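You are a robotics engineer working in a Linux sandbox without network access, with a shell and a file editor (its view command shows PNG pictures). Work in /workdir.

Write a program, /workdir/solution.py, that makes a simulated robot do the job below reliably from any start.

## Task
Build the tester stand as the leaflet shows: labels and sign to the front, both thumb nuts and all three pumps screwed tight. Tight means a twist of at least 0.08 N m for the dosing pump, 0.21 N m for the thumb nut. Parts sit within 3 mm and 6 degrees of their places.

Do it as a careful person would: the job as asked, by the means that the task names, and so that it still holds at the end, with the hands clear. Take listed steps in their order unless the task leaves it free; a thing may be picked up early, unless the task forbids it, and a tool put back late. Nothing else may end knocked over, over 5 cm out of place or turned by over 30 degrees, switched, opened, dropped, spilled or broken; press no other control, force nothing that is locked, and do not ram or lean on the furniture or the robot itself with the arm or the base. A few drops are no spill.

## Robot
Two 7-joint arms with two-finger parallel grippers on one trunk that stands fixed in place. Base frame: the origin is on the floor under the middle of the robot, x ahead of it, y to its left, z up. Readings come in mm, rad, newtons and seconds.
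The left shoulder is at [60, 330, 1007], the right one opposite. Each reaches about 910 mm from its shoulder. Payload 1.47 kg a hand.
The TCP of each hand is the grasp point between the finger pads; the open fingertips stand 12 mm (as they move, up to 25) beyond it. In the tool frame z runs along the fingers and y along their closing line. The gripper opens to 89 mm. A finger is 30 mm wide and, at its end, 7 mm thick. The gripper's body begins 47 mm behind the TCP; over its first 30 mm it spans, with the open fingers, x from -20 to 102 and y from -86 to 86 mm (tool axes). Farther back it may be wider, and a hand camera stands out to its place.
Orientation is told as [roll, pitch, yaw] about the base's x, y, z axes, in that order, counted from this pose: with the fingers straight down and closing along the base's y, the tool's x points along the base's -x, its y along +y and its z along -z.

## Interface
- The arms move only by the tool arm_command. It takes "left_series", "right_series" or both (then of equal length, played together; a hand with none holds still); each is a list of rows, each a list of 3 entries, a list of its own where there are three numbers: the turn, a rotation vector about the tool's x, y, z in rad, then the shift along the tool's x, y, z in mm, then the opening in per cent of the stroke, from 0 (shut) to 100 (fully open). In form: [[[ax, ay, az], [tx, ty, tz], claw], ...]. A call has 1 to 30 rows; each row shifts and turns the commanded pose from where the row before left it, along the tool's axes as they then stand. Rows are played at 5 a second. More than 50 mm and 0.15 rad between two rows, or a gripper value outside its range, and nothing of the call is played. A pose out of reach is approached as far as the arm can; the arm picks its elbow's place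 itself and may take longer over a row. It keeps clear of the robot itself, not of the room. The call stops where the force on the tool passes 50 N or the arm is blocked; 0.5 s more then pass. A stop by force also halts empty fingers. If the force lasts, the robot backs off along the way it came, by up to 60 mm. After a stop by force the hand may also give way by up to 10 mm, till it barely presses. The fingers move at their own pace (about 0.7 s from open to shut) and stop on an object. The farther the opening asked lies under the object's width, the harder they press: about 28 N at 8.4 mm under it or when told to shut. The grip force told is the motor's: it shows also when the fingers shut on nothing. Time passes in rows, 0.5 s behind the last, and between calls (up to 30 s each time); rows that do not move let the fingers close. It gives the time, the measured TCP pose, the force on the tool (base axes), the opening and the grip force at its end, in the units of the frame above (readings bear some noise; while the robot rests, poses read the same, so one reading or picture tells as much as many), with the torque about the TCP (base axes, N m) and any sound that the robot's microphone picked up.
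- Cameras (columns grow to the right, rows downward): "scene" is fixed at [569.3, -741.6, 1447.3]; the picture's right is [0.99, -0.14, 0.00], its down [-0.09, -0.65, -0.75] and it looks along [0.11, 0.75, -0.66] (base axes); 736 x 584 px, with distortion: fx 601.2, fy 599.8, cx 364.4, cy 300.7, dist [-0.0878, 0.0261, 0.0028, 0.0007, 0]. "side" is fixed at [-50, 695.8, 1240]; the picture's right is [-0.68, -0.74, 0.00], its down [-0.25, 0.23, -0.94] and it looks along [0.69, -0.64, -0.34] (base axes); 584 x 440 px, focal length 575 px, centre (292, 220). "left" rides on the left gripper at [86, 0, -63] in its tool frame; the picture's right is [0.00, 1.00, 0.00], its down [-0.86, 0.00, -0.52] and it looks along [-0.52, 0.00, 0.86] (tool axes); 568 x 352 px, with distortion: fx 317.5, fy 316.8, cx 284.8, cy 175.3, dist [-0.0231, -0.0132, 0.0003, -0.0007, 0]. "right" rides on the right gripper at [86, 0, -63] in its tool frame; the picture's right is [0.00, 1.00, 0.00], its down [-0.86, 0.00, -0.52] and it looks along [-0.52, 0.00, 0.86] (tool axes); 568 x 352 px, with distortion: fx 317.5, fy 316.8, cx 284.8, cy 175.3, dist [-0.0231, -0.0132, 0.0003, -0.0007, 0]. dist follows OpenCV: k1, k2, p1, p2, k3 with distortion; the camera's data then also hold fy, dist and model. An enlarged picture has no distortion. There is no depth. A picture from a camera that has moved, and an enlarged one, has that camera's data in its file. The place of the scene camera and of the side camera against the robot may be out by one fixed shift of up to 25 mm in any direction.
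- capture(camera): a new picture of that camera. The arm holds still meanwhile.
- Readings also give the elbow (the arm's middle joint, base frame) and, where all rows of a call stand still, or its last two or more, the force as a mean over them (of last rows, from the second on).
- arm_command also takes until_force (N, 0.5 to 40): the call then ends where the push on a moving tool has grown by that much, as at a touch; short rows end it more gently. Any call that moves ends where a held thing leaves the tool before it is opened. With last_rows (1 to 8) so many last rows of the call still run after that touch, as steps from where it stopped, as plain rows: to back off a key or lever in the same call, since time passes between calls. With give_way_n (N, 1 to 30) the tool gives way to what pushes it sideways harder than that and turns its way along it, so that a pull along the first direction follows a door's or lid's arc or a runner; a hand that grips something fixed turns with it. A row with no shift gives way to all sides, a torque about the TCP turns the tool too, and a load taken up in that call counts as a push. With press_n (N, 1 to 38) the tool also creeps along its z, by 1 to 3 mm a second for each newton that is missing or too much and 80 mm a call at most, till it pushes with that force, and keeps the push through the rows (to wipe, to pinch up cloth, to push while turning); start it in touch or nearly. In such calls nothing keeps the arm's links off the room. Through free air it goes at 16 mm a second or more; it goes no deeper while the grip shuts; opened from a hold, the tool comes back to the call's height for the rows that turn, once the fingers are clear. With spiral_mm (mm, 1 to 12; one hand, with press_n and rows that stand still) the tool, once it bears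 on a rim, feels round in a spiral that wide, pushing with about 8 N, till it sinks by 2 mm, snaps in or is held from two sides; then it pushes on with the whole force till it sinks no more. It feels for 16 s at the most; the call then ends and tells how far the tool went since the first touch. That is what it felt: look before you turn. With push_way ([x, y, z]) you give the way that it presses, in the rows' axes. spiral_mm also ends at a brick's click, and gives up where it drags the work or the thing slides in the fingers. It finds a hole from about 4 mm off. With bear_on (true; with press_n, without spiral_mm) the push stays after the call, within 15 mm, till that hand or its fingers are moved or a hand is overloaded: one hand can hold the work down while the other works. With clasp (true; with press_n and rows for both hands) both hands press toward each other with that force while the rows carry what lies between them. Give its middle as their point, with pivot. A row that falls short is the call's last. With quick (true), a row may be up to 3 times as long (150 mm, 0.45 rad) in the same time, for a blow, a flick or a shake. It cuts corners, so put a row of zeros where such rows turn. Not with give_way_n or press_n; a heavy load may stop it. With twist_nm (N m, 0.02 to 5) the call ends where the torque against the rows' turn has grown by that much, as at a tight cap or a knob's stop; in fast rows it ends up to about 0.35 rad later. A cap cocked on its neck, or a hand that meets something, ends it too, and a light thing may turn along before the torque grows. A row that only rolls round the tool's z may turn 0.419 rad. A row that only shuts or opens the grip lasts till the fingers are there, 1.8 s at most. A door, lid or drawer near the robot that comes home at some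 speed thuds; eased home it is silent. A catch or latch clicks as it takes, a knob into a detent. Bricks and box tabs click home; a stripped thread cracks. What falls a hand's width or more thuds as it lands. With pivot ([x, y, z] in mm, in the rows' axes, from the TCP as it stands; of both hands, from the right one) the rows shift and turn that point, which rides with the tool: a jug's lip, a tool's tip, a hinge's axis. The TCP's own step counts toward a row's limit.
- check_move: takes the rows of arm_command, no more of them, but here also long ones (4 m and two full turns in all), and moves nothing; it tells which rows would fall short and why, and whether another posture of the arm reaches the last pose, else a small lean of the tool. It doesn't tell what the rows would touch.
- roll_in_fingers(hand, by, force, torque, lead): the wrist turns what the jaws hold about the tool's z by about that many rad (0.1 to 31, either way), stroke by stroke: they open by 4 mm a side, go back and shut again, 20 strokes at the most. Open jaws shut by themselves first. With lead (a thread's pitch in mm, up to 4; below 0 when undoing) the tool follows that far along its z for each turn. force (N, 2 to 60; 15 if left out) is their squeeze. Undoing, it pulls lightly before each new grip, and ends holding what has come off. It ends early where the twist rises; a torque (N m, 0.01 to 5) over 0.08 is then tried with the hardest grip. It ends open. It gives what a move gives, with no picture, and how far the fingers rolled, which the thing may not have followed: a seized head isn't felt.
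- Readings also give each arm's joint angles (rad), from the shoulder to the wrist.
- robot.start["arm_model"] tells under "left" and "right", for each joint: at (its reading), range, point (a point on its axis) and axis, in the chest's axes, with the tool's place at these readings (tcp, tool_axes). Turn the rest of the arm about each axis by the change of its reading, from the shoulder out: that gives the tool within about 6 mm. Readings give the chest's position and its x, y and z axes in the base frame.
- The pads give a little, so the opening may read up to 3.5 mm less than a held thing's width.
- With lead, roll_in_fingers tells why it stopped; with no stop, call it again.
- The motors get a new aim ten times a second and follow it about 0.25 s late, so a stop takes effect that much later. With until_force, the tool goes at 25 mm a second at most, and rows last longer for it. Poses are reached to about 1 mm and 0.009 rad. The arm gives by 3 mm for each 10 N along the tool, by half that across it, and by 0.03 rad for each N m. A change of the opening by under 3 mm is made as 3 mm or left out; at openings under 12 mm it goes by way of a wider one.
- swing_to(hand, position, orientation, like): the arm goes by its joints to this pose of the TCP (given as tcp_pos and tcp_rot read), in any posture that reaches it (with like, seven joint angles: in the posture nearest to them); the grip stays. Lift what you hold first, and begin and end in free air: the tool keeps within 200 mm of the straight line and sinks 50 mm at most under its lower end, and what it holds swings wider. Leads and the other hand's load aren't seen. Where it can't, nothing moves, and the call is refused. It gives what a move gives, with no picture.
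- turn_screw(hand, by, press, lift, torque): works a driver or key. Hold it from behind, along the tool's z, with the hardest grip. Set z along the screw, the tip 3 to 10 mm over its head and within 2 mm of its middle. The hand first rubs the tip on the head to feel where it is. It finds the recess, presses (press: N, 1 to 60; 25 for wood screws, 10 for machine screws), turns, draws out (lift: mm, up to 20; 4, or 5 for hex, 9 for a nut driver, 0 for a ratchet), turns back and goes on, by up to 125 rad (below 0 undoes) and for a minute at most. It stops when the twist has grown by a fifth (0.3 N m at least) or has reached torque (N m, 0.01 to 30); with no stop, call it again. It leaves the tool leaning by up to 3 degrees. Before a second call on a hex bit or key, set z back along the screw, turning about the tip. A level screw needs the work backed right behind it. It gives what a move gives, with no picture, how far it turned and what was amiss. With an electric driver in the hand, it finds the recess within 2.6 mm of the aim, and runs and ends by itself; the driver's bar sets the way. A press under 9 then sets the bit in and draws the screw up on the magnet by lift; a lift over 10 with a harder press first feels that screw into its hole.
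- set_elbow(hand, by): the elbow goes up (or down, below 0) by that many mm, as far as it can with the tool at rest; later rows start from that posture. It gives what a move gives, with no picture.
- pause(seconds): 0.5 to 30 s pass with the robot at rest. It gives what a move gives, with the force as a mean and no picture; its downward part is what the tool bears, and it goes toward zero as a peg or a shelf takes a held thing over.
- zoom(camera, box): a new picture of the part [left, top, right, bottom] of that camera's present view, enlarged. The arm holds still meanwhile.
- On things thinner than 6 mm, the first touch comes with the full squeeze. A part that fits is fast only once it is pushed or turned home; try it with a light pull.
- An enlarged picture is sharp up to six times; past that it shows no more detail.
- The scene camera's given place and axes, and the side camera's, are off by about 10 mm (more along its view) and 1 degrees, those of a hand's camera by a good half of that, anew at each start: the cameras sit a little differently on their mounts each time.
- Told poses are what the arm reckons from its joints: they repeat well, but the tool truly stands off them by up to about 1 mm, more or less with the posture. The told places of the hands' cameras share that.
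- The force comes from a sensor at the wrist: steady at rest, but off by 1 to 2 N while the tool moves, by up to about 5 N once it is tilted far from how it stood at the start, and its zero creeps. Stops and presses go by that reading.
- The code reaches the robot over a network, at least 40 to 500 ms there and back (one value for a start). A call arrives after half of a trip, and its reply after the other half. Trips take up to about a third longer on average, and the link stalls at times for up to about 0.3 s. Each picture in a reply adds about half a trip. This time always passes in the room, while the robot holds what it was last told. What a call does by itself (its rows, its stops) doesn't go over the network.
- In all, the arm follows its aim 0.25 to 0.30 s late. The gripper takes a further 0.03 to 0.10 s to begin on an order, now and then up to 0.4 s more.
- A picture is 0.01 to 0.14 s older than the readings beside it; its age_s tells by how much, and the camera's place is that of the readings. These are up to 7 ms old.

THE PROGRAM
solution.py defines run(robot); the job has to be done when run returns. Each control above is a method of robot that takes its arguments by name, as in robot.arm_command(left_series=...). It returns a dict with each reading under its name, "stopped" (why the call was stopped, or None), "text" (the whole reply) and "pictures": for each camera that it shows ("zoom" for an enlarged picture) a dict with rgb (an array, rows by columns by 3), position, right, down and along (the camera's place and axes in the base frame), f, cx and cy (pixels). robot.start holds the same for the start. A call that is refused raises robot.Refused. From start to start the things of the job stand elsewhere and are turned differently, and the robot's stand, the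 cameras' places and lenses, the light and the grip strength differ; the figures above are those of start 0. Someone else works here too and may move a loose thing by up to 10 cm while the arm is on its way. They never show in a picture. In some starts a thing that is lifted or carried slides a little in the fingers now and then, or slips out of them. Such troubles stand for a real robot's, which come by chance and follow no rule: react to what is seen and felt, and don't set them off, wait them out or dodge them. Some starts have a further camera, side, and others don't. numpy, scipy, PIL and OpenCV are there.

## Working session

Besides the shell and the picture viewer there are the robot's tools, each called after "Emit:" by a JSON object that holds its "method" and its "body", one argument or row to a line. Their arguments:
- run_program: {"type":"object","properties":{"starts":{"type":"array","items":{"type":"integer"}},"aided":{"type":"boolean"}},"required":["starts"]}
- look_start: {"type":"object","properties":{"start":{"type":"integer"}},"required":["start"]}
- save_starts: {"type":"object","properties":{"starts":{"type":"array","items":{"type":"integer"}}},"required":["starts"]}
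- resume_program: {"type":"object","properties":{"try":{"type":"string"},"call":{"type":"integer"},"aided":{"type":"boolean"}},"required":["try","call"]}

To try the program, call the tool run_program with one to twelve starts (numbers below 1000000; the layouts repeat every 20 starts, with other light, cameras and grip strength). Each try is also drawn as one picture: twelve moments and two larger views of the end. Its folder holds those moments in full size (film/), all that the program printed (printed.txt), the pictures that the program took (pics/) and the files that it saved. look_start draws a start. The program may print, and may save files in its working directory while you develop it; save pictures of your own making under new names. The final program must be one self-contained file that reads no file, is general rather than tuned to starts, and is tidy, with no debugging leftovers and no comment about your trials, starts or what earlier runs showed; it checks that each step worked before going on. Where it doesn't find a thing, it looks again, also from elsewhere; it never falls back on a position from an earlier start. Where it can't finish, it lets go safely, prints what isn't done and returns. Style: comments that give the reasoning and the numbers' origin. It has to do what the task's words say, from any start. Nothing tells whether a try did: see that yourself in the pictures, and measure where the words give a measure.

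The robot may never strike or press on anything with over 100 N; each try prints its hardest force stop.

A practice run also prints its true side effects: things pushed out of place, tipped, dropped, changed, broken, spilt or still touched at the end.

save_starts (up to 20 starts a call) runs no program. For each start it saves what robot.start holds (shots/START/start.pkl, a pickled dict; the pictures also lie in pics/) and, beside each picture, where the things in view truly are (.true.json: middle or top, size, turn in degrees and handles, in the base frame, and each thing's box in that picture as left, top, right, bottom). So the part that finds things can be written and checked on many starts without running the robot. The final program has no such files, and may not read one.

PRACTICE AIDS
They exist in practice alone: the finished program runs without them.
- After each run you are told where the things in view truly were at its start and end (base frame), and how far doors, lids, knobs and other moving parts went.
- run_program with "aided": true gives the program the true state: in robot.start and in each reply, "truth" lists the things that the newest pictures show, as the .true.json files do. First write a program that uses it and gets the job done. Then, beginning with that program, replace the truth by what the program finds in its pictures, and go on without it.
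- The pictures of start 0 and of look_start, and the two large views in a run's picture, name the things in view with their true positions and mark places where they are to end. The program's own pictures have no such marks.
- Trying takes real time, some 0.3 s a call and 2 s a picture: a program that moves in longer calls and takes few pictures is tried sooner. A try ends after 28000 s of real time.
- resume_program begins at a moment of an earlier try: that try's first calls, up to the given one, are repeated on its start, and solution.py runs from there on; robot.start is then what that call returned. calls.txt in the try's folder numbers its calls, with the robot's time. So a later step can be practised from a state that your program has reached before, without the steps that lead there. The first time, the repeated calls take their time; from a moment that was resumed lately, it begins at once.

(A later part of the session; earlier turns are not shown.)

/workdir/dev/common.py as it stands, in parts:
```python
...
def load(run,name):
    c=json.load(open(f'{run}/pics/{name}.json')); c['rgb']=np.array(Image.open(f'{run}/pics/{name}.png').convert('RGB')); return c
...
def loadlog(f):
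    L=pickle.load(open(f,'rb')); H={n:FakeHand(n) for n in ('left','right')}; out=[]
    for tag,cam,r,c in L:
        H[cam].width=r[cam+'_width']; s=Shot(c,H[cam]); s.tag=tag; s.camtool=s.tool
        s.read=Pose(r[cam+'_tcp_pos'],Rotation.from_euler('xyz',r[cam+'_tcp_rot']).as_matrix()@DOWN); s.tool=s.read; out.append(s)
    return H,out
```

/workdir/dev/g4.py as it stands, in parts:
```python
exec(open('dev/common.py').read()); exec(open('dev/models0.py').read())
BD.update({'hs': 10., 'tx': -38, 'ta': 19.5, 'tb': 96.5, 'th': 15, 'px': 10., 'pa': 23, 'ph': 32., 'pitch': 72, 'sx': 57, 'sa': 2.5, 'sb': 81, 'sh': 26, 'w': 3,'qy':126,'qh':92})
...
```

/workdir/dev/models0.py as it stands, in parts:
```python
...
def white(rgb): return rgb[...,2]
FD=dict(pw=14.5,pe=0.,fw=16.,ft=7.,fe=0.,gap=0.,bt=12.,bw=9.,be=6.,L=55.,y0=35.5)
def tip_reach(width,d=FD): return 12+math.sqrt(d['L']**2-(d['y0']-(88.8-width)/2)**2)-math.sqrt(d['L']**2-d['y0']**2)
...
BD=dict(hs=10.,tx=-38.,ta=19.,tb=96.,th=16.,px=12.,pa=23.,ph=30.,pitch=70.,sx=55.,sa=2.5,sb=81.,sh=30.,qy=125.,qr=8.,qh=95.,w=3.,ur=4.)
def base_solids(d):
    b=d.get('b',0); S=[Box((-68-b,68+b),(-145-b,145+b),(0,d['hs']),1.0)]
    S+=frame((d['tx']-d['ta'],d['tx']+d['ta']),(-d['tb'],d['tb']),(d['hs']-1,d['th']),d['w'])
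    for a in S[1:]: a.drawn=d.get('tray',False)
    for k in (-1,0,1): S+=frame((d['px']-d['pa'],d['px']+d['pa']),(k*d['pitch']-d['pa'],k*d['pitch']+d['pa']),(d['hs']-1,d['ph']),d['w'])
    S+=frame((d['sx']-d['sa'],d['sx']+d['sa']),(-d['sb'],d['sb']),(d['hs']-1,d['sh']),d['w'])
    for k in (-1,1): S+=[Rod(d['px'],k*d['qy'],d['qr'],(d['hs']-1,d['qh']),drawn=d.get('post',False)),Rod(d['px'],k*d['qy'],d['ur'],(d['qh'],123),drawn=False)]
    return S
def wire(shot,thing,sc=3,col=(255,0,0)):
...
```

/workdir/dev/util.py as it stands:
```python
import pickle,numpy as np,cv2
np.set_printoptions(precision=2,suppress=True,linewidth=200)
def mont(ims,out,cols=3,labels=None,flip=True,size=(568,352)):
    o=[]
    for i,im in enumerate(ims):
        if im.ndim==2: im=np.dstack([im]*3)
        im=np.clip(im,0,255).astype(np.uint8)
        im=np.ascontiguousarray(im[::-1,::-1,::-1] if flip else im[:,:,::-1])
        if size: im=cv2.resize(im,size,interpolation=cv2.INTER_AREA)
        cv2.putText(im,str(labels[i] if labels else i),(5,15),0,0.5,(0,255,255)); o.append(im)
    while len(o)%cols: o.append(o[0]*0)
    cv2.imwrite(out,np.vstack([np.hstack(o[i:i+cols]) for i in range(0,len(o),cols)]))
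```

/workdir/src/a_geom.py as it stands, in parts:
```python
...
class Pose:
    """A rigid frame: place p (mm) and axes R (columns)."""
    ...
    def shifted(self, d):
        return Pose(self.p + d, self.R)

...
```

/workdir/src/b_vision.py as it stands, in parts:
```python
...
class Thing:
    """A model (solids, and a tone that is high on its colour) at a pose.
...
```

```bash
cd /workdir; python3 - <<'EOF'
s=open('dev/models0.py').read()
s=s.replace("FD=dict(pw=14.5,pe=0.,fw=16.,ft=7.,fe=0.,gap=0.,","FD=dict(pw=15.5,pe=1.75,fw=15.15,ft=6.9,fe=0.45,gap=0.18,")
s+='''
BD.update({'hs': 10.28, 'px': 10.0, 'pa': 22.5, 'ph': 32.68, 'sx': 57.18, 'sa': 2.32, 'sb': 80.26, 'sh': 26.38, 'w': 3.53, 'b': 0,'pitch':72,'th':15,'tx':-38.5,'ta':18.5,'tb':95.5,'qy':126,'qh':91})
def vivid(rgb): return (rgb.max(-1)-rgb.min(-1))/(rgb.max(-1)+25)*100
def bluish(rgb): return (rgb[...,2]-rgb[...,1]*0.5-rgb[...,0]*0.5)/(rgb.mean(-1)+25)*100
OD=dict(a=22.,h=82.,r=2.5,nr=11.,nh=104.,mr=8.,lw=17.,l0=24.,l1=70.)
def bottle_solids(d,s=None): return [Box((-d['a'],d['a']),(-d['a'],d['a']),(0,d['h']),d['r']),Rod(0,0,d['nr'],(d['h']-1,d['nh'])),Rod(0,0,d['mr'],(d['nh'],d['nh']+0.05),own=0),Box((-d['a']-0.05,-d['a']),(-d['lw'],d['lw']),(d['l0'],d['l1']),own=0)]
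PD=dict(a=24.,b=140.,R=12.5,r=5.,p=72.,q=126.)
def plate_solids(d,s=None): return [Box((-d['a'],d['a']),(-d['b'],d['b']),(0,5),0.3)]+[Rod(0,k*d['p'],d['R'],(5,5.05),own=0) for k in (-1,0,1)]+[Rod(0,k*d['q'],d['r'],(5,5.05),own=0) for k in (-1,1)]
ND=dict(R=13.8,h=17.,h0=5.,r=9.,m=4.)
def nut_solids(d,s=None): return [Rod(0,0,d['R'],(d['h0'],d['h'])),Rod(0,0,d['r'],(0,d['h0'])),Rod(0,0,d['m'],(d['h'],d['h']+.05),own=0)]
UD=dict(R=15.4,c=18.,s=4.8,h0=27.,h1=41.,hr=12.,nx=29.5,nw=4.,n0=34.,n1=41.)
def pump_solids(d,s=None): return [Rod(0,0,d['R'],(0,d['c']),1.),Rod(0,0,d['s'],(d['c']-1,d['h0']+1)),Rod(0,0,d['hr'],(d['h0'],d['h1']),1.5),Box((-d['nx'],0),(-d['nw'],d['nw']),(d['n0'],d['n1']),1.),Rod(0,0,5.5,(-18,0),drawn=False),Rod(0,0,2,(-75,0),drawn=False)]
TD=dict(a=18.,b=95.,h=18.,r=2.)
def tray_solids(d,s=None): return [Box((-d['a'],d['a']),(-d['b'],d['b']),(0,d['h']),d['r'])]
SD=dict(a=2.,b=80.,h=190.)
def sign_solids(d,s=None): return [Box((-d['a'],d['a']),(-d['b'],d['b']),(0,d['h']),0.5)]
def truth(k):
    th={}
    for f in glob.glob(f'/workdir/shots/{k%20}/pics/*.true.json'):
        for t in json.load(open(f))['things']: th[(t['name'],tuple(t['centre']))]=t
    return [t for k,t in sorted(th.items())]
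'''
open('dev/models0.py','w').write(s)
EOF
cat > dev/g7.py <<'EOF'
exec(open('dev/common.py').read()); exec(open('dev/models0.py').read())
M=pickle.load(open('dev/mounts0.pkl','rb')); i=0; W=[]
for k in (1,2,3,4):
    H,S=loadlog(f'runs/009_start{k}/log.pkl')
    for h in H.values(): h.mount=Pose(M[0][i],M[1][i]); i+=1
    T=[Thing('base',base_solids(BD),white,Pose([700,0,740]),3.0,True)]
    for t in truth(k):
        n=t['name'].split()[-1]; P=Pose(t['centre'][:2]+[t['foot_top_z'][0]],rz(t['yaw']+90))
        if n=='bottle': T.append(Thing(n,bottle_solids(OD),vivid,P))
        if n=='plate': T.append(Thing(n,plate_solids(PD),bluish,P))
        if n=='nut': T.append(Thing(n,nut_solids(ND),vivid,P))
        if n=='pump': T.append(Thing(n,pump_solids(UD),dark,P.shifted([7,0,75])))
        if n=='tray': T.append(Thing(n,tray_solids(TD),dark,P))
        if n=='sign': T.append(Thing(n,sign_solids(SD),bluish,P))
    W.append((k,S,T))
if __name__=='__main__':
    k,S,T=W[0]; ps=[s for s in S if s.tag=='partsz']
    mont([wire(ps[i],T,2) for i in (0,1,4,5,6,7)],'pics/a.png',2,size=(900,558))
EOF
python3 dev/g7.py
```

```text
(no output)
```

View /workdir/pics/a.png

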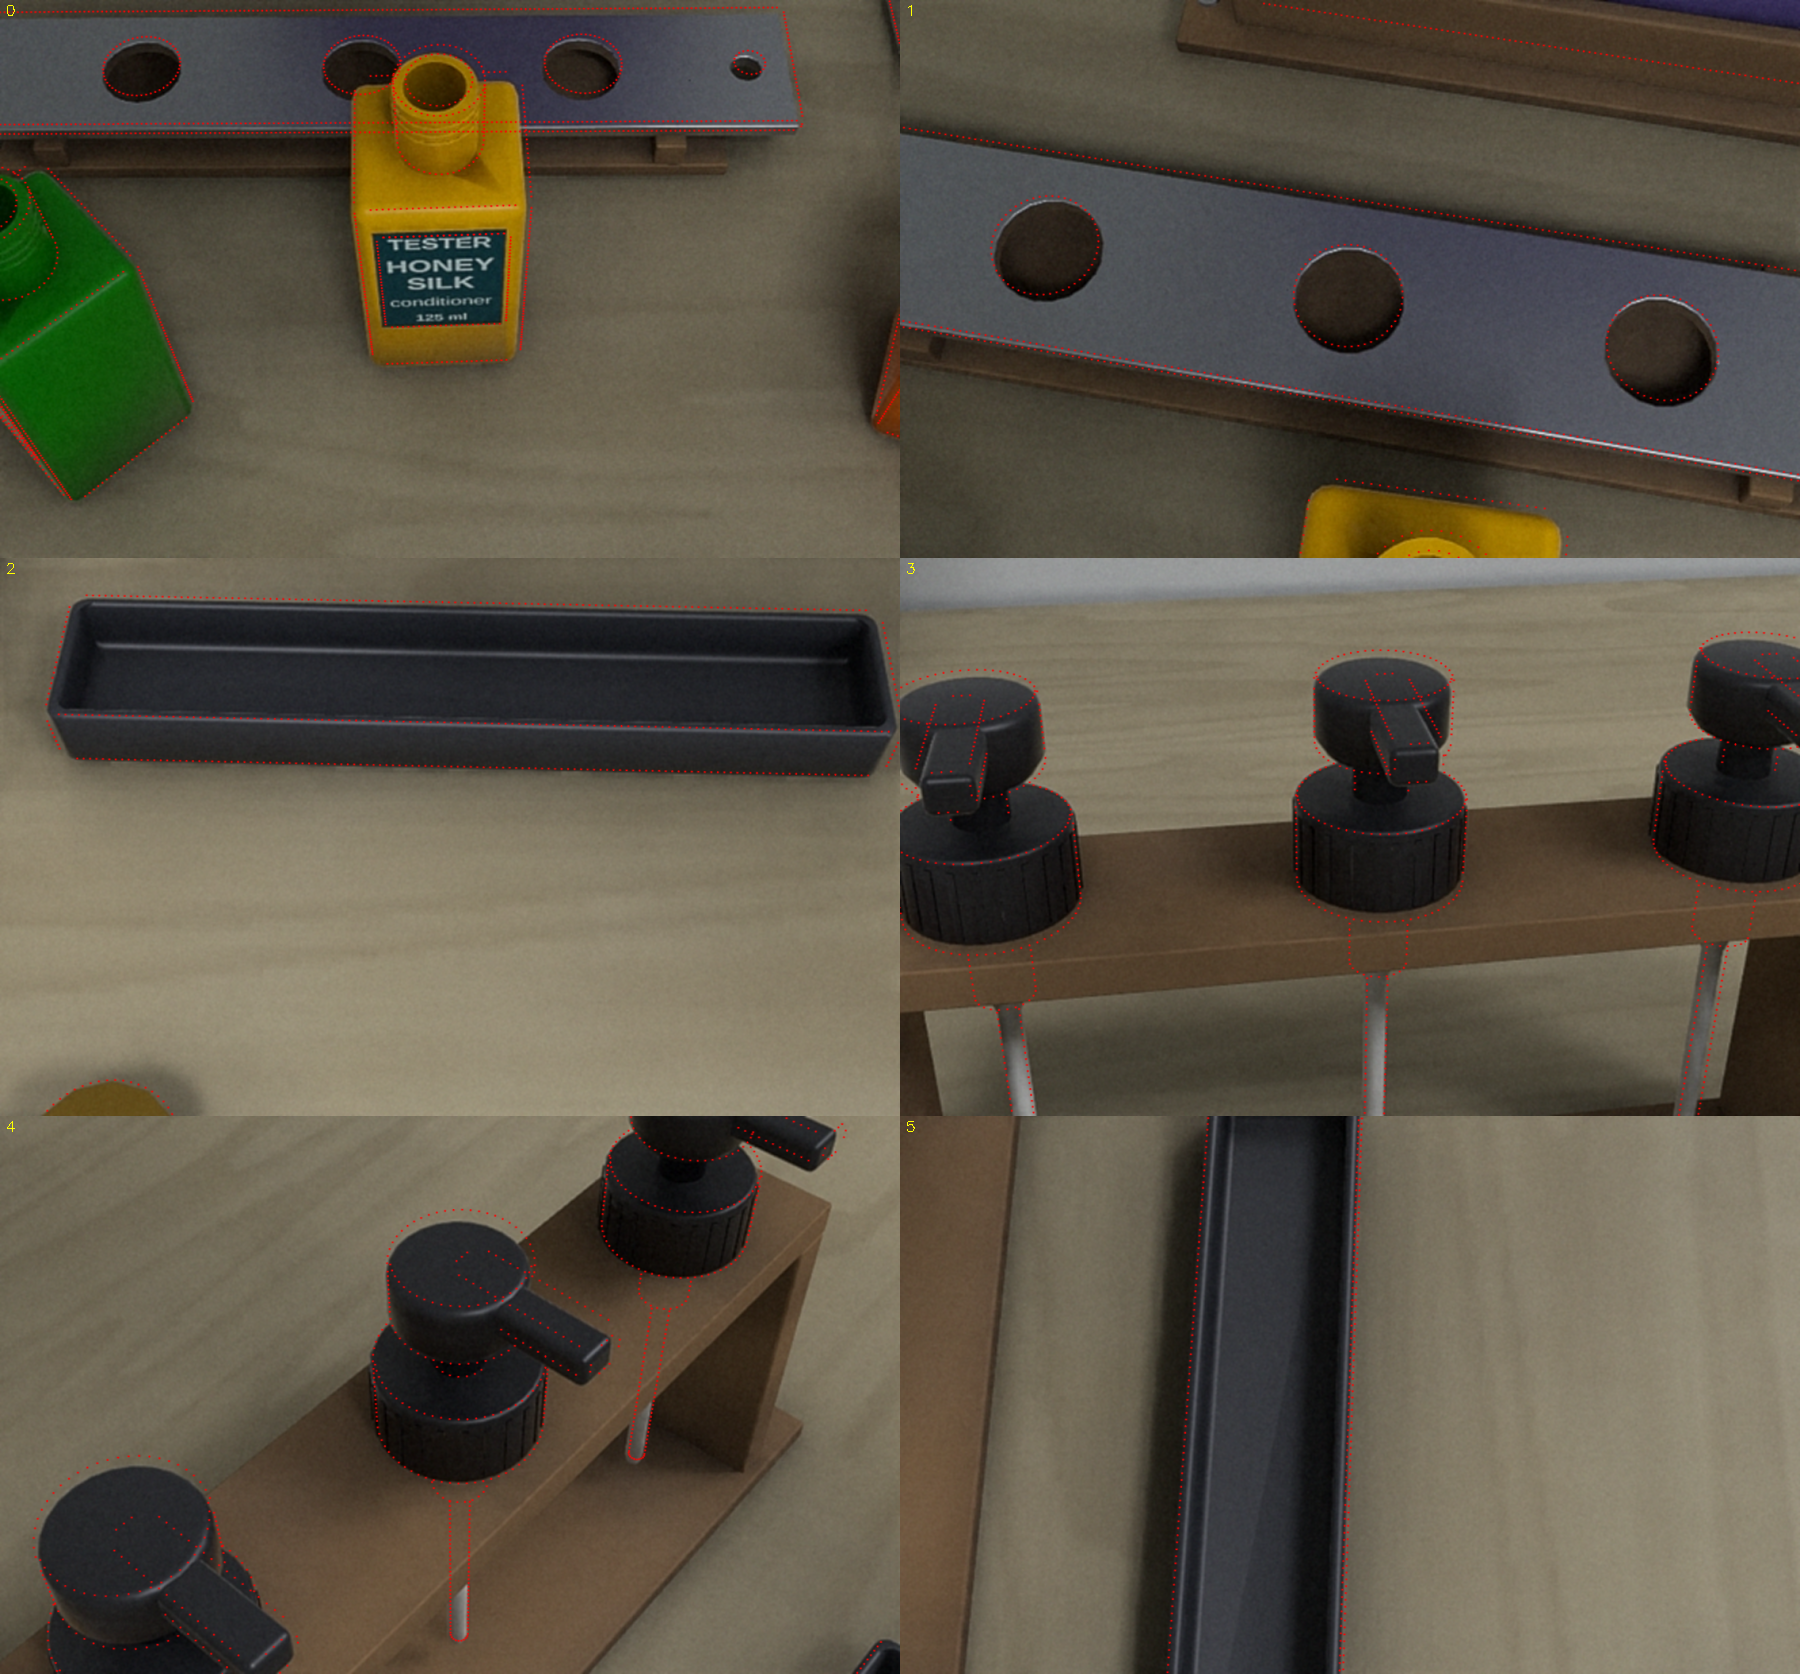

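```bash
cd /workdir && ls -la . src dev && cat src/a_geom.py && cat src/b_vision.py
```

```text
.:
total 40
drwxr-xr-x  8 agent agent 4096 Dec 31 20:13 .
drwxr-xr-x 22 root  root  4096 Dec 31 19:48 ..
drwxr-xr-x  2 agent agent 4096 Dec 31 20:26 dev
drwxr-xr-x  2 agent agent 4096 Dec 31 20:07 pics
drwxr-xr-x 12 agent agent 4096 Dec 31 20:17 runs
drwxr-xr-x 28 agent agent 4096 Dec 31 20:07 shots
-rw-r--r--  1 agent agent 6122 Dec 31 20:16 solution.py
drwxr-xr-x  2 agent agent 4096 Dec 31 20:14 src
drwxr-xr-x  3 agent agent 4096 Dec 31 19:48 start0

dev:
total 108
drwxr-xr-x 2 agent agent 4096 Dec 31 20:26 .
drwxr-xr-x 8 agent agent 4096 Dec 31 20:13 ..
-rw-r--r-- 1 agent agent 4466 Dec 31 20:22 common.py
-rw-r--r-- 1 agent agent  381 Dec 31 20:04 e1.py
-rw-r--r-- 1 agent agent 1114 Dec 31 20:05 e2.py
-rw-r--r-- 1 agent agent 1579 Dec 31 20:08 e3.py
-rw-r--r-- 1 agent agent 1110 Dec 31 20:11 e4.py
-rw-r--r-- 1 agent agent 1718 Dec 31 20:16 e5.py
-rw-r--r-- 1 agent agent 1768 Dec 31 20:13 g1.py
-rw-r--r-- 1 agent agent  571 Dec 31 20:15 g2.py
-rw-r--r-- 1 agent agent 1619 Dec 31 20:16 g3.py
-rw-r--r-- 1 agent agent 1376 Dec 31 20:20 g4.py
-rw-r--r-- 1 agent agent 1908 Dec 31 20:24 g5.py
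-rw-r--r-- 1 agent agent  360 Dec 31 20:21 g6.py
-rw-r--r-- 1 agent agent 1035 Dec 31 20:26 g7.py
-rw-r--r-- 1 agent agent 1464 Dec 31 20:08 kin.py
-rw-r--r-- 1 agent agent 2940 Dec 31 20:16 lib0.py
-rw-r--r-- 1 agent agent 4150 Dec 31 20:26 models0.py
-rw-r--r-- 1 agent agent  707 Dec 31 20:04 mont.py
-rw-r--r-- 1 agent agent 9076 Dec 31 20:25 mounts0.pkl
-rw-r--r-- 1 agent agent  589 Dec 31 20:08 t1.py
-rw-r--r-- 1 agent agent  654 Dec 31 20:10 util.py
-rw-r--r-- 1 agent agent  556 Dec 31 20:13 v0.py

src:
total 32
drwxr-xr-x 2 agent agent  4096 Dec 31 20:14 .
drwxr-xr-x 8 agent agent  4096 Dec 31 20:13 ..
-rw-r--r-- 1 agent agent  1950 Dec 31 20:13 a_geom.py
-rw-r--r-- 1 agent agent 18071 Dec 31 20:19 b_vision.py
import math

import cv2
import numpy as np
from scipy.spatial.transform import Rotation

EX, EY, EZ = np.eye(3)
DOWN = np.diag([-1.0, 1.0, -1.0])      # tool axes at roll = pitch = yaw = 0


def vec(*a):
    return np.array(a, float)


def unit(v):
    return v / (np.linalg.norm(v, axis=-1, keepdims=True) + 1e-12)


def turn(rotvec):
    return Rotation.from_rotvec(rotvec).as_matrix()


def turn_of(R):
    return Rotation.from_matrix(R).as_rotvec()


def rz(deg):
    return turn(EZ * math.radians(deg))


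def ry(deg):
    return turn(EY * math.radians(deg))


def wrap(deg, period=360.0):
    return (deg + period / 2) % period - period / 2


class Pose:
    """A rigid frame: place p (mm) and axes R (columns)."""

    def __init__(self, p=(0, 0, 0), R=None):
        self.p = np.array(p, float)
        self.R = np.eye(3) if R is None else np.array(R, float)

    def __matmul__(self, other):
        return Pose(self.R @ other.p + self.p, self.R @ other.R)

    def __call__(self, points):
        return np.asarray(points, float) @ self.R.T + self.p

    def __repr__(self):
        return "(%.1f, %.1f, %.1f; yaw %.1f, tilt %.1f)" % (*self.p, self.yaw, self.tilt)

    @property
    def inv(self):
        return Pose(-self.R.T @ self.p, self.R.T)

    @property
    def yaw(self):
        return math.degrees(math.atan2(-self.R[0, 1], self.R[1, 1]))

    @property
    def tilt(self):
        return math.degrees(math.acos(min(1.0, abs(self.R[2, 2]))))

    def shifted(self, d):
        return Pose(self.p + d, self.R)

    def up(self, h):
        return self.shifted(EZ * h)

    def nudged(self, d):
        """Shifted by d[:3] and turned about its own origin by d[3:], both in the parent's axes."""
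        return Pose(self.p + d[:3], turn(d[3:]) @ self.R)


def hand_axes(yaw, lean=0.0):
    """Tool axes for a yaw and a lean about the closing line; a positive lean lowers the camera's side."""
    return rz(yaw) @ ry(-lean) @ DOWN


# --------------------------------------------------------------------------------------------
# Pictures and solids
# --------------------------------------------------------------------------------------------

class Shot:
    """One picture of a hand camera, with the tool's pose and the opening when it was taken."""

    def __init__(self, picture, hand):
        self.hand, self.width = hand, hand.width
        self.rgb = picture["rgb"].astype(np.float32)
        self.size = vec(self.rgb.shape[1], self.rgb.shape[0])
        self.focal = vec(picture["f"], picture.get("fy", picture["f"]))
        self.centre = vec(picture["cx"], picture["cy"])
        self.dist = np.array(picture.get("dist", np.zeros(5)), float)
        axes = np.array([picture["right"], picture["down"], picture["along"]], float).T
        told = Pose(picture["position"], Rotation.from_matrix(axes).as_matrix())
        self.tool = told @ hand.told_mount.inv

    @property
    def camera(self):
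        return self.tool @ self.hand.mount

    def pixels(self, points):
        """Pixels of points given in the camera's frame."""
        k1, k2, p1, p2, k3 = self.dist
        depth = np.maximum(points[..., 2], 1.0)
        x, y = points[..., 0] / depth, points[..., 1] / depth
        r2 = np.minimum(x * x + y * y, 1.5)      # the lens polynomial folds over far outside the picture
        k = 1 + r2 * (k1 + r2 * (k2 + r2 * k3))
        bent = [x * k + 2 * p1 * x * y + p2 * (r2 + 2 * x * x), y * k + p1 * (r2 + 2 * y * y) + 2 * p2 * x * y]
        return np.stack(bent, -1) * self.focal + self.centre

    def project(self, points):
        return self.pixels(self.camera.inv(points))

    def within(self, uv, margin=2):
        return ((uv >= margin) & (uv <= self.size - 1 - margin)).all(-1)

    def rays(self, uv):
        """Unit directions (base frame) through pixels."""
        uv = np.asarray(uv, float)
        ray = np.concatenate([(uv - self.centre) / self.focal, np.ones(uv.shape[:-1] + (1,))], -1)
        for _ in range(3):
            ray[..., :2] += (uv - self.pixels(ray)) / self.focal
        return unit(ray @ self.camera.R.T)

    def on_level(self, uv, z):
        """Where the rays through pixels meet the height z."""
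        ray, eye = self.rays(uv), self.camera.p
        return eye + ray * ((z - eye[2]) / np.minimum(ray[..., 2:], -1e-3))


def sample(image, uv):
    """Bilinear values of an image at an array of pixels of any shape."""
    flat = uv.reshape(-1, 2).astype(np.float32)
    padded = np.zeros((-(-max(len(flat), 1) // 1000) * 1000, 2), np.float32)
    padded[:len(flat)] = flat
    out = cv2.remap(image, padded.reshape(-1, 1000, 2), None, cv2.INTER_LINEAR, borderMode=cv2.BORDER_REPLICATE)
    return out.reshape((-1,) + image.shape[2:])[:len(flat)].reshape(uv.shape[:-1] + image.shape[2:])


class Box:
    """A block along its model's axes. `own` is 1 where it has the model's colour, 0 for a label."""

    def __init__(self, xs, ys, zs, rounding=0.0, own=1, drawn=True):
        self.lo, self.hi = np.sort(np.array([xs, ys, zs], float), axis=1).T
        self.rounding, self.own, self.drawn = rounding, own, drawn

    def hit(self, eye, rays):
        """Distance along each ray (inf for a miss), and the upward part of the face that it meets."""
        rays = np.where(np.abs(rays) < 1e-9, 1e-9, rays)
        a, b = (self.lo - eye) / rays, (self.hi - eye) / rays
        near = np.minimum(a, b)
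        t = near.max(1)
        met = (t < np.maximum(a, b).min(1)) & (t > 0)
        return np.where(met, t, np.inf), (near.argmax(1) == 2) * -np.sign(rays[:, 2])

    def distance(self, points):
        d = np.maximum(self.lo - points, points - self.hi)
        return np.linalg.norm(np.maximum(d, 0), axis=-1) + np.minimum(d.max(-1), 0)

    def edges(self, eye, step):
        """Points on the sharp edges, their tangents, and where the rounded edges appear from the eye."""
        out, r = [], self.rounding
        for along in range(3):
            i, j = (along + 1) % 3, (along + 2) % 3
            length = self.hi[along] - self.lo[along] - 2 * r - 2
            if length < 1:
                continue
            n = max(1, round(length / step))
            for si in (-1, 1):
                for sj in (-1, 1):
                    p = np.zeros((n, 3))
                    p[:, along] = self.lo[along] + r + 1 + (np.arange(n) + 0.5) / n * length
                    p[:, i], p[:, j] = (self.hi if si > 0 else self.lo)[i], (self.hi if sj > 0 else self.lo)[j]
                    faces = int(si * (eye[i] - p[0, i]) > 0) + int(sj * (eye[j] - p[0, j]) > 0)
                    if faces == 0:
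                        continue
                    tangent, corner = np.eye(3)[along], si * np.eye(3)[i] + sj * np.eye(3)[j]
                    way = unit(corner if faces == 2 else np.cross(tangent, eye - p[0]))
                    out.append((p, np.tile(tangent, (n, 1)), p + r * (way * np.sign(way @ corner) - corner)))
        return out


class Rod:
    """A cylinder along its model's z. A hole or a mouth is a very flat one with own = 0."""

    def __init__(self, x, y, radius, zs, rounding=0.0, own=1, drawn=True):
        self.mid, self.radius, self.zs = vec(x, y, 0), radius, zs
        self.lo, self.hi = vec(x - radius, y - radius, zs[0]), vec(x + radius, y + radius, zs[1])
        self.rounding, self.own, self.drawn = rounding, own, drawn

    def hit(self, eye, rays):
        o, flat = (eye - self.mid)[:2], rays[:, :2]
        a, b = (flat * flat).sum(1) + 1e-12, flat @ o
        square = b * b - a * (o @ o - self.radius ** 2)
        root = np.sqrt(np.maximum(square, 0))
        rise = np.where(np.abs(rays[:, 2]) < 1e-9, 1e-9, rays[:, 2])
        za, zb = (self.zs[0] - eye[2]) / rise, (self.zs[1] - eye[2]) / rise
        side, cap = (-b - root) / a, np.minimum(za, zb)
        t = np.maximum(side, cap)
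        met = (square > 0) & (t < np.minimum((root - b) / a, np.maximum(za, zb))) & (t > 0)
        return np.where(met, t, np.inf), (cap > side) * -np.sign(rise)

    def distance(self, points):
        d = np.stack([np.linalg.norm((points - self.mid)[..., :2], axis=-1) - self.radius,
                      np.maximum(self.zs[0] - points[..., 2], points[..., 2] - self.zs[1])], -1)
        return np.linalg.norm(np.maximum(d, 0), axis=-1) + np.minimum(d.max(-1), 0)

    def edges(self, eye, step):
        out, r = [], self.rounding
        angles = np.linspace(0, 2 * np.pi, max(20, int(2 * np.pi * self.radius / step)), endpoint=False)
        radial = np.stack([np.cos(angles), np.sin(angles), 0 * angles], 1)
        tangent = np.cross(EZ, radial)
        height = self.zs[1] - self.zs[0]
        for z, sign in ((self.zs[1], 1), (self.zs[0], -1))[:2 if height > 1 else 1]:
            p = self.mid + radial * self.radius + EZ * z
            corner = radial + sign * EZ
            both = (((eye - p) * radial).sum(1) > 0) & (sign * (eye[2] - z) > 0)
            way = unit(np.where(both[:, None], corner, np.cross(tangent, eye - p)))
            out.append((p, tangent, p + r * (way * np.sign((way * corner).sum(1))[:, None] - corner)))
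        o = (eye - self.mid)[:2]
        if np.linalg.norm(o) > self.radius + 1 and height > 2 * r + 3:
            n = max(2, round(height / step))
            zs = self.zs[0] + r + 1 + (np.arange(n) + 0.5) / n * (height - 2 * r - 2)
            for sign in (-1, 1):
                a = math.atan2(o[1], o[0]) + sign * math.acos(self.radius / np.linalg.norm(o))
                p = self.mid + self.radius * vec(math.cos(a), math.sin(a), 0) + zs[:, None] * EZ
                out.append((p, np.tile(EZ, (n, 1)), p))
        return out


class Thing:
    """A model (solids, and a tone that is high on its colour) at a pose.

    The pose is in the base frame, or in the tool's frame while `hand` holds the thing. With `creases`
    the edges between its own faces count too: light comes from above, so upper faces are brighter.
    """

    def __init__(self, name, solids, tone=None, pose=None, step=3.0, creases=False, hand=None):
        self.name, self.solids, self.tone, self.pose = name, solids, tone, pose
        self.step, self.creases, self.hand = step, creases, hand
        self.lo = np.min([s.lo for s in solids], 0)
        self.hi = np.max([s.hi for s in solids], 0)

    def place(self, shot=None):
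        """The pose in the base frame, now or when the shot was taken."""
        if self.hand is None:
            return self.pose
        return (shot.tool if shot is not None and shot.hand is self.hand else self.hand.pose) @ self.pose

    def hit(self, eye, rays):
        """Distance, upward part and `own` of what rays in the model's frame meet first."""
        t, up, own = np.full(len(rays), np.inf), np.zeros(len(rays)), np.zeros(len(rays))
        for solid in self.solids:
            ts, ups = solid.hit(eye, rays)
            nearer = ts < t
            t[nearer], up[nearer], own[nearer] = ts[nearer], ups[nearer], solid.own
        return t, up, own

    def distance(self, points):
        local = self.place().inv(points)
        return np.min([s.distance(local) for s in self.solids], 0)


def hidden(shot, points, others):
    """Which points (base frame) lie behind one of the other things in this shot."""
    out = np.zeros(len(points), bool)
    for other in others:
        back = other.place(shot).inv
        eye = back(shot.camera.p)
        way = back(points) - eye
        near = np.isfinite(Box(*zip(other.lo, other.hi)).hit(eye, unit(way))[0]) | \
            ((eye > other.lo) & (eye < other.hi)).all()
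        if near.any():
            out[near] |= other.hit(eye, unit(way[near]))[0] < np.linalg.norm(way[near], axis=1) - 1.0
    return out


# --------------------------------------------------------------------------------------------
# Fitting models to the edges in pictures
# --------------------------------------------------------------------------------------------

def brightness(rgb):
    return rgb.mean(-1)


class Outline:
    """The edges that a thing should show in a shot: model points, and image normals to the duller side."""

    def __init__(self, shot, thing, others, creases=True):
        self.shot, self.thing = shot, thing
        place = thing.place(shot)
        eye = place.inv(shot.camera.p)
        pieces = [e for s in thing.solids if s.drawn for e in s.edges(eye, thing.step)]
        sharp, tangent, points = (np.concatenate(a) for a in zip(*pieces))
        reach = np.linalg.norm(sharp - eye, axis=1)
        across = unit(np.cross(tangent, sharp - eye))
        # Two rays, a hair to either side of each edge, tell whether it shows and which side is which.
        (ta, upa, owna), (tb, upb, ownb) = (thing.hit(eye, unit(sharp + s * 0.15 * across - eye)) for s in (1, -1))
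        shows = np.abs(np.minimum(ta, tb) - reach) < 2.0
        side = owna - ownb
        self.crease = side == 0
        if creases and thing.creases:
            higher = np.where(np.isfinite(ta + tb) & (upa > 0), np.clip(np.minimum(tb, 1e6) - np.minimum(ta, 1e6), -9, 9), 0)
            side = np.where(self.crease, np.where(upa != upb, np.sign(upa - upb), np.fix(higher / 4)), side)
        across = across * -np.sign(side)[:, None]
        uv = shot.project(place(points))
        along = shot.project(place(points + 0.5 * tangent)) - uv
        normal = unit(along[:, ::-1] * vec(1, -1))
        normal *= np.sign(((shot.project(place(points + across)) - uv) * normal).sum(1))[:, None]
        keep = shows & (side != 0) & shot.within(uv, 4) & (shot.camera.inv(place(points))[:, 2] > 25)
        for s in (-1.5, 1.5):
            if keep.any():
                keep[keep] = ~hidden(shot, place(points[keep] + s * across[keep] + unit(eye - points[keep]) * 2), others)
        self.points, self.normal, self.crease = points[keep], normal[keep], self.crease[keep]

    def pixels(self):
        return self.shot.project(self.thing.place(self.shot)(self.points))

    def slopes(self, uv, reach):
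        """Offsets (px) along each normal, and how steeply the colour changes there in the expected way."""
        offsets = np.arange(-reach - 2.5, reach + 2.6, 0.5)
        lines = uv[:, None] + offsets[:, None] * self.normal[:, None]
        sideways = (self.normal[:, ::-1] * vec(1, -1))[:, None]
        colour = sum(sample(self.shot.rgb, lines + s * sideways) for s in (-1.2, 0, 1.2)) / 3
        tone = np.where(self.crease[:, None], brightness(colour), self.thing.tone(colour))

        def slope(a):
            return (a[:, :-4] + a[:, 1:-3] - a[:, 3:-1] - a[:, 4:]) / 3

        return offsets[2:-2], np.linalg.norm(slope(colour), axis=-1) * (slope(tone) > 0)

    def match(self, reach):
        """Find each edge in the picture within `reach` px; strong and near ones are preferred."""
        uv = self.pixels()
        offsets, slope = self.slopes(uv, reach)
        left, mid, right = slope[:, :-2], slope[:, 1:-1], slope[:, 2:]
        peak = (mid >= left) & (mid > right) & (mid > 3.0)        # 3 grey levels a pixel is above the grain
        score = peak * np.minimum(mid, 40) * np.exp(-0.7 * (offsets[1:-1] / reach) ** 2)
        rows, best = np.arange(len(uv)), score.argmax(1)
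        a, b, c = left[rows, best], mid[rows, best], right[rows, best]
        shift = offsets[1:-1][best] + 0.25 * (a - c) / np.minimum(a - 2 * b + c, -1e-6)
        self.weight = (score[rows, best] > 0) * np.minimum(b / 12, 1.0)
        self.found = uv + self.normal * np.where(self.weight > 0, shift, 0)[:, None]

    def misfit(self):
        return ((self.pixels() - self.found) * self.normal).sum(1)


def fingers(shot):
    """The jaws as they stood in a shot."""
    return Thing("fingers", finger_solids(shot.width), dark, Pose(), 2.0, hand=shot.hand)


class Free:
    """A pose that a fit may change: obj.attr, with a standard deviation (mm, degrees) for each freedom."""

    def __init__(self, obj, attr, spread):
        self.obj, self.attr, self.first = obj, attr, getattr(obj, attr)
        self.spread = np.r_[spread[:3], np.radians(spread[3:])]
        self.axes = np.flatnonzero(self.spread)
        self.values = np.zeros(len(self.axes))

    def set(self, values):
        self.values, d = values, np.zeros(6)
        d[self.axes] = values * self.spread[self.axes]
        setattr(self.obj, self.attr, self.first.nudged(d))


def solve(outlines, frees, cuts):
    """Gauss-Newton steps that move the free poses onto matched edges; misfits over `cut` px are ignored."""
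    def misfits():
        return np.concatenate([o.misfit() for o in outlines])

    trust = np.concatenate([o.weight for o in outlines])
    for cut in cuts:
        error, columns = misfits(), []
        for free in frees:
            values = free.values
            for probe in np.eye(len(values)) * 0.01:
                free.set(values + probe)
                columns.append((misfits() - error) / 0.01)
            free.set(values)
        jacobian, x = np.array(columns).T, np.concatenate([f.values for f in frees])
        # Neighbouring edge points err alike, so each counts as if it were good to 1.5 px only.
        weight = trust * np.clip(1 - (error / cut) ** 2, 0, 1) ** 2 / 1.5 ** 2
        x = x - np.linalg.solve(jacobian.T @ (jacobian * weight[:, None]) + np.eye(len(x)),
                                jacobian.T @ (weight * error) + x)
        for free, values in zip(frees, np.split(x, np.cumsum([len(f.axes) for f in frees]))):
            free.set(values)


def outlines_of(pairs, others, creases=True):
    out = []
    for shot, thing in pairs:
        around = [o for o in others if o is not thing] + ([] if thing.name == "fingers" else [fingers(shot)])
        out.append(Outline(shot, thing, around, creases))
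    return [o for o in out if len(o.points)]


def fit(pairs, frees, others, reaches):
    """Match and solve in turn for pairs of (shot, thing), with search widths (px) from coarse to fine."""
    outlines = []
    for reach in reaches:
        outlines = outlines_of(pairs, others, creases=reach <= 3)
        if not outlines:
            break
        for outline in outlines:
            outline.match(reach)
        solve(outlines, frees, [1.6 * reach, 0.8 * reach])
    return outlines


def grid(*spans):
    """All combinations of (half width, step) ranges, as rows."""
    axes = [np.arange(-round(half / step), round(half / step) + 1) * step for half, step in spans]
    return np.stack(np.meshgrid(*axes, indexing="ij"), -1).reshape(-1, len(spans))


def search(shots, thing, poses, shifts, others):
    """Put the thing at the best of all poses x shifts, judged by the edges that it would have there."""
    best, best_pose = -1.0, poses[0]
    slopes = {}
    for shot in shots:
        smooth = cv2.GaussianBlur(shot.rgb, (0, 0), 1.3)
        layers = np.dstack([smooth, thing.tone(smooth)]).astype(np.float32)
        slopes[shot] = np.gradient(layers, axis=1), np.gradient(layers, axis=0)
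    for pose in poses:
        thing.pose, total, count = pose, np.zeros(len(shifts)), 10
        for o in outlines_of([(s, thing) for s in shots], others, creases=False):
            pick = slice(None, None, len(o.points) // 150 + 1)
            place, normal = thing.place(o.shot), o.normal[pick]
            uv = o.shot.project(place(o.points[pick]) + (shifts @ (place.R @ pose.R.T).T)[:, None])
            slope = sum(sample(slopes[o.shot][k], uv) * normal[:, k, None] for k in (0, 1))
            strength = np.minimum(np.linalg.norm(slope[..., :3], axis=-1) / 12, 1) * (slope[..., 3] < 0)
            total, count = total + (strength * o.shot.within(uv)).sum(1), count + len(normal)
        if total.max() / count > best:
            best, best_pose = total.max() / count, pose.shifted(shifts[total.argmax()])
    thing.pose = best_pose
    return best


def agreement(outlines, tolerance=1.3):
    """The share of the expected edge points that were found where the model has them."""
    good = [(o.weight > 0) & (np.abs(o.misfit()) < tolerance) for o in outlines]
    return float(np.concatenate(good).mean()) if sum(map(len, good)) >= 15 else 0.0
```

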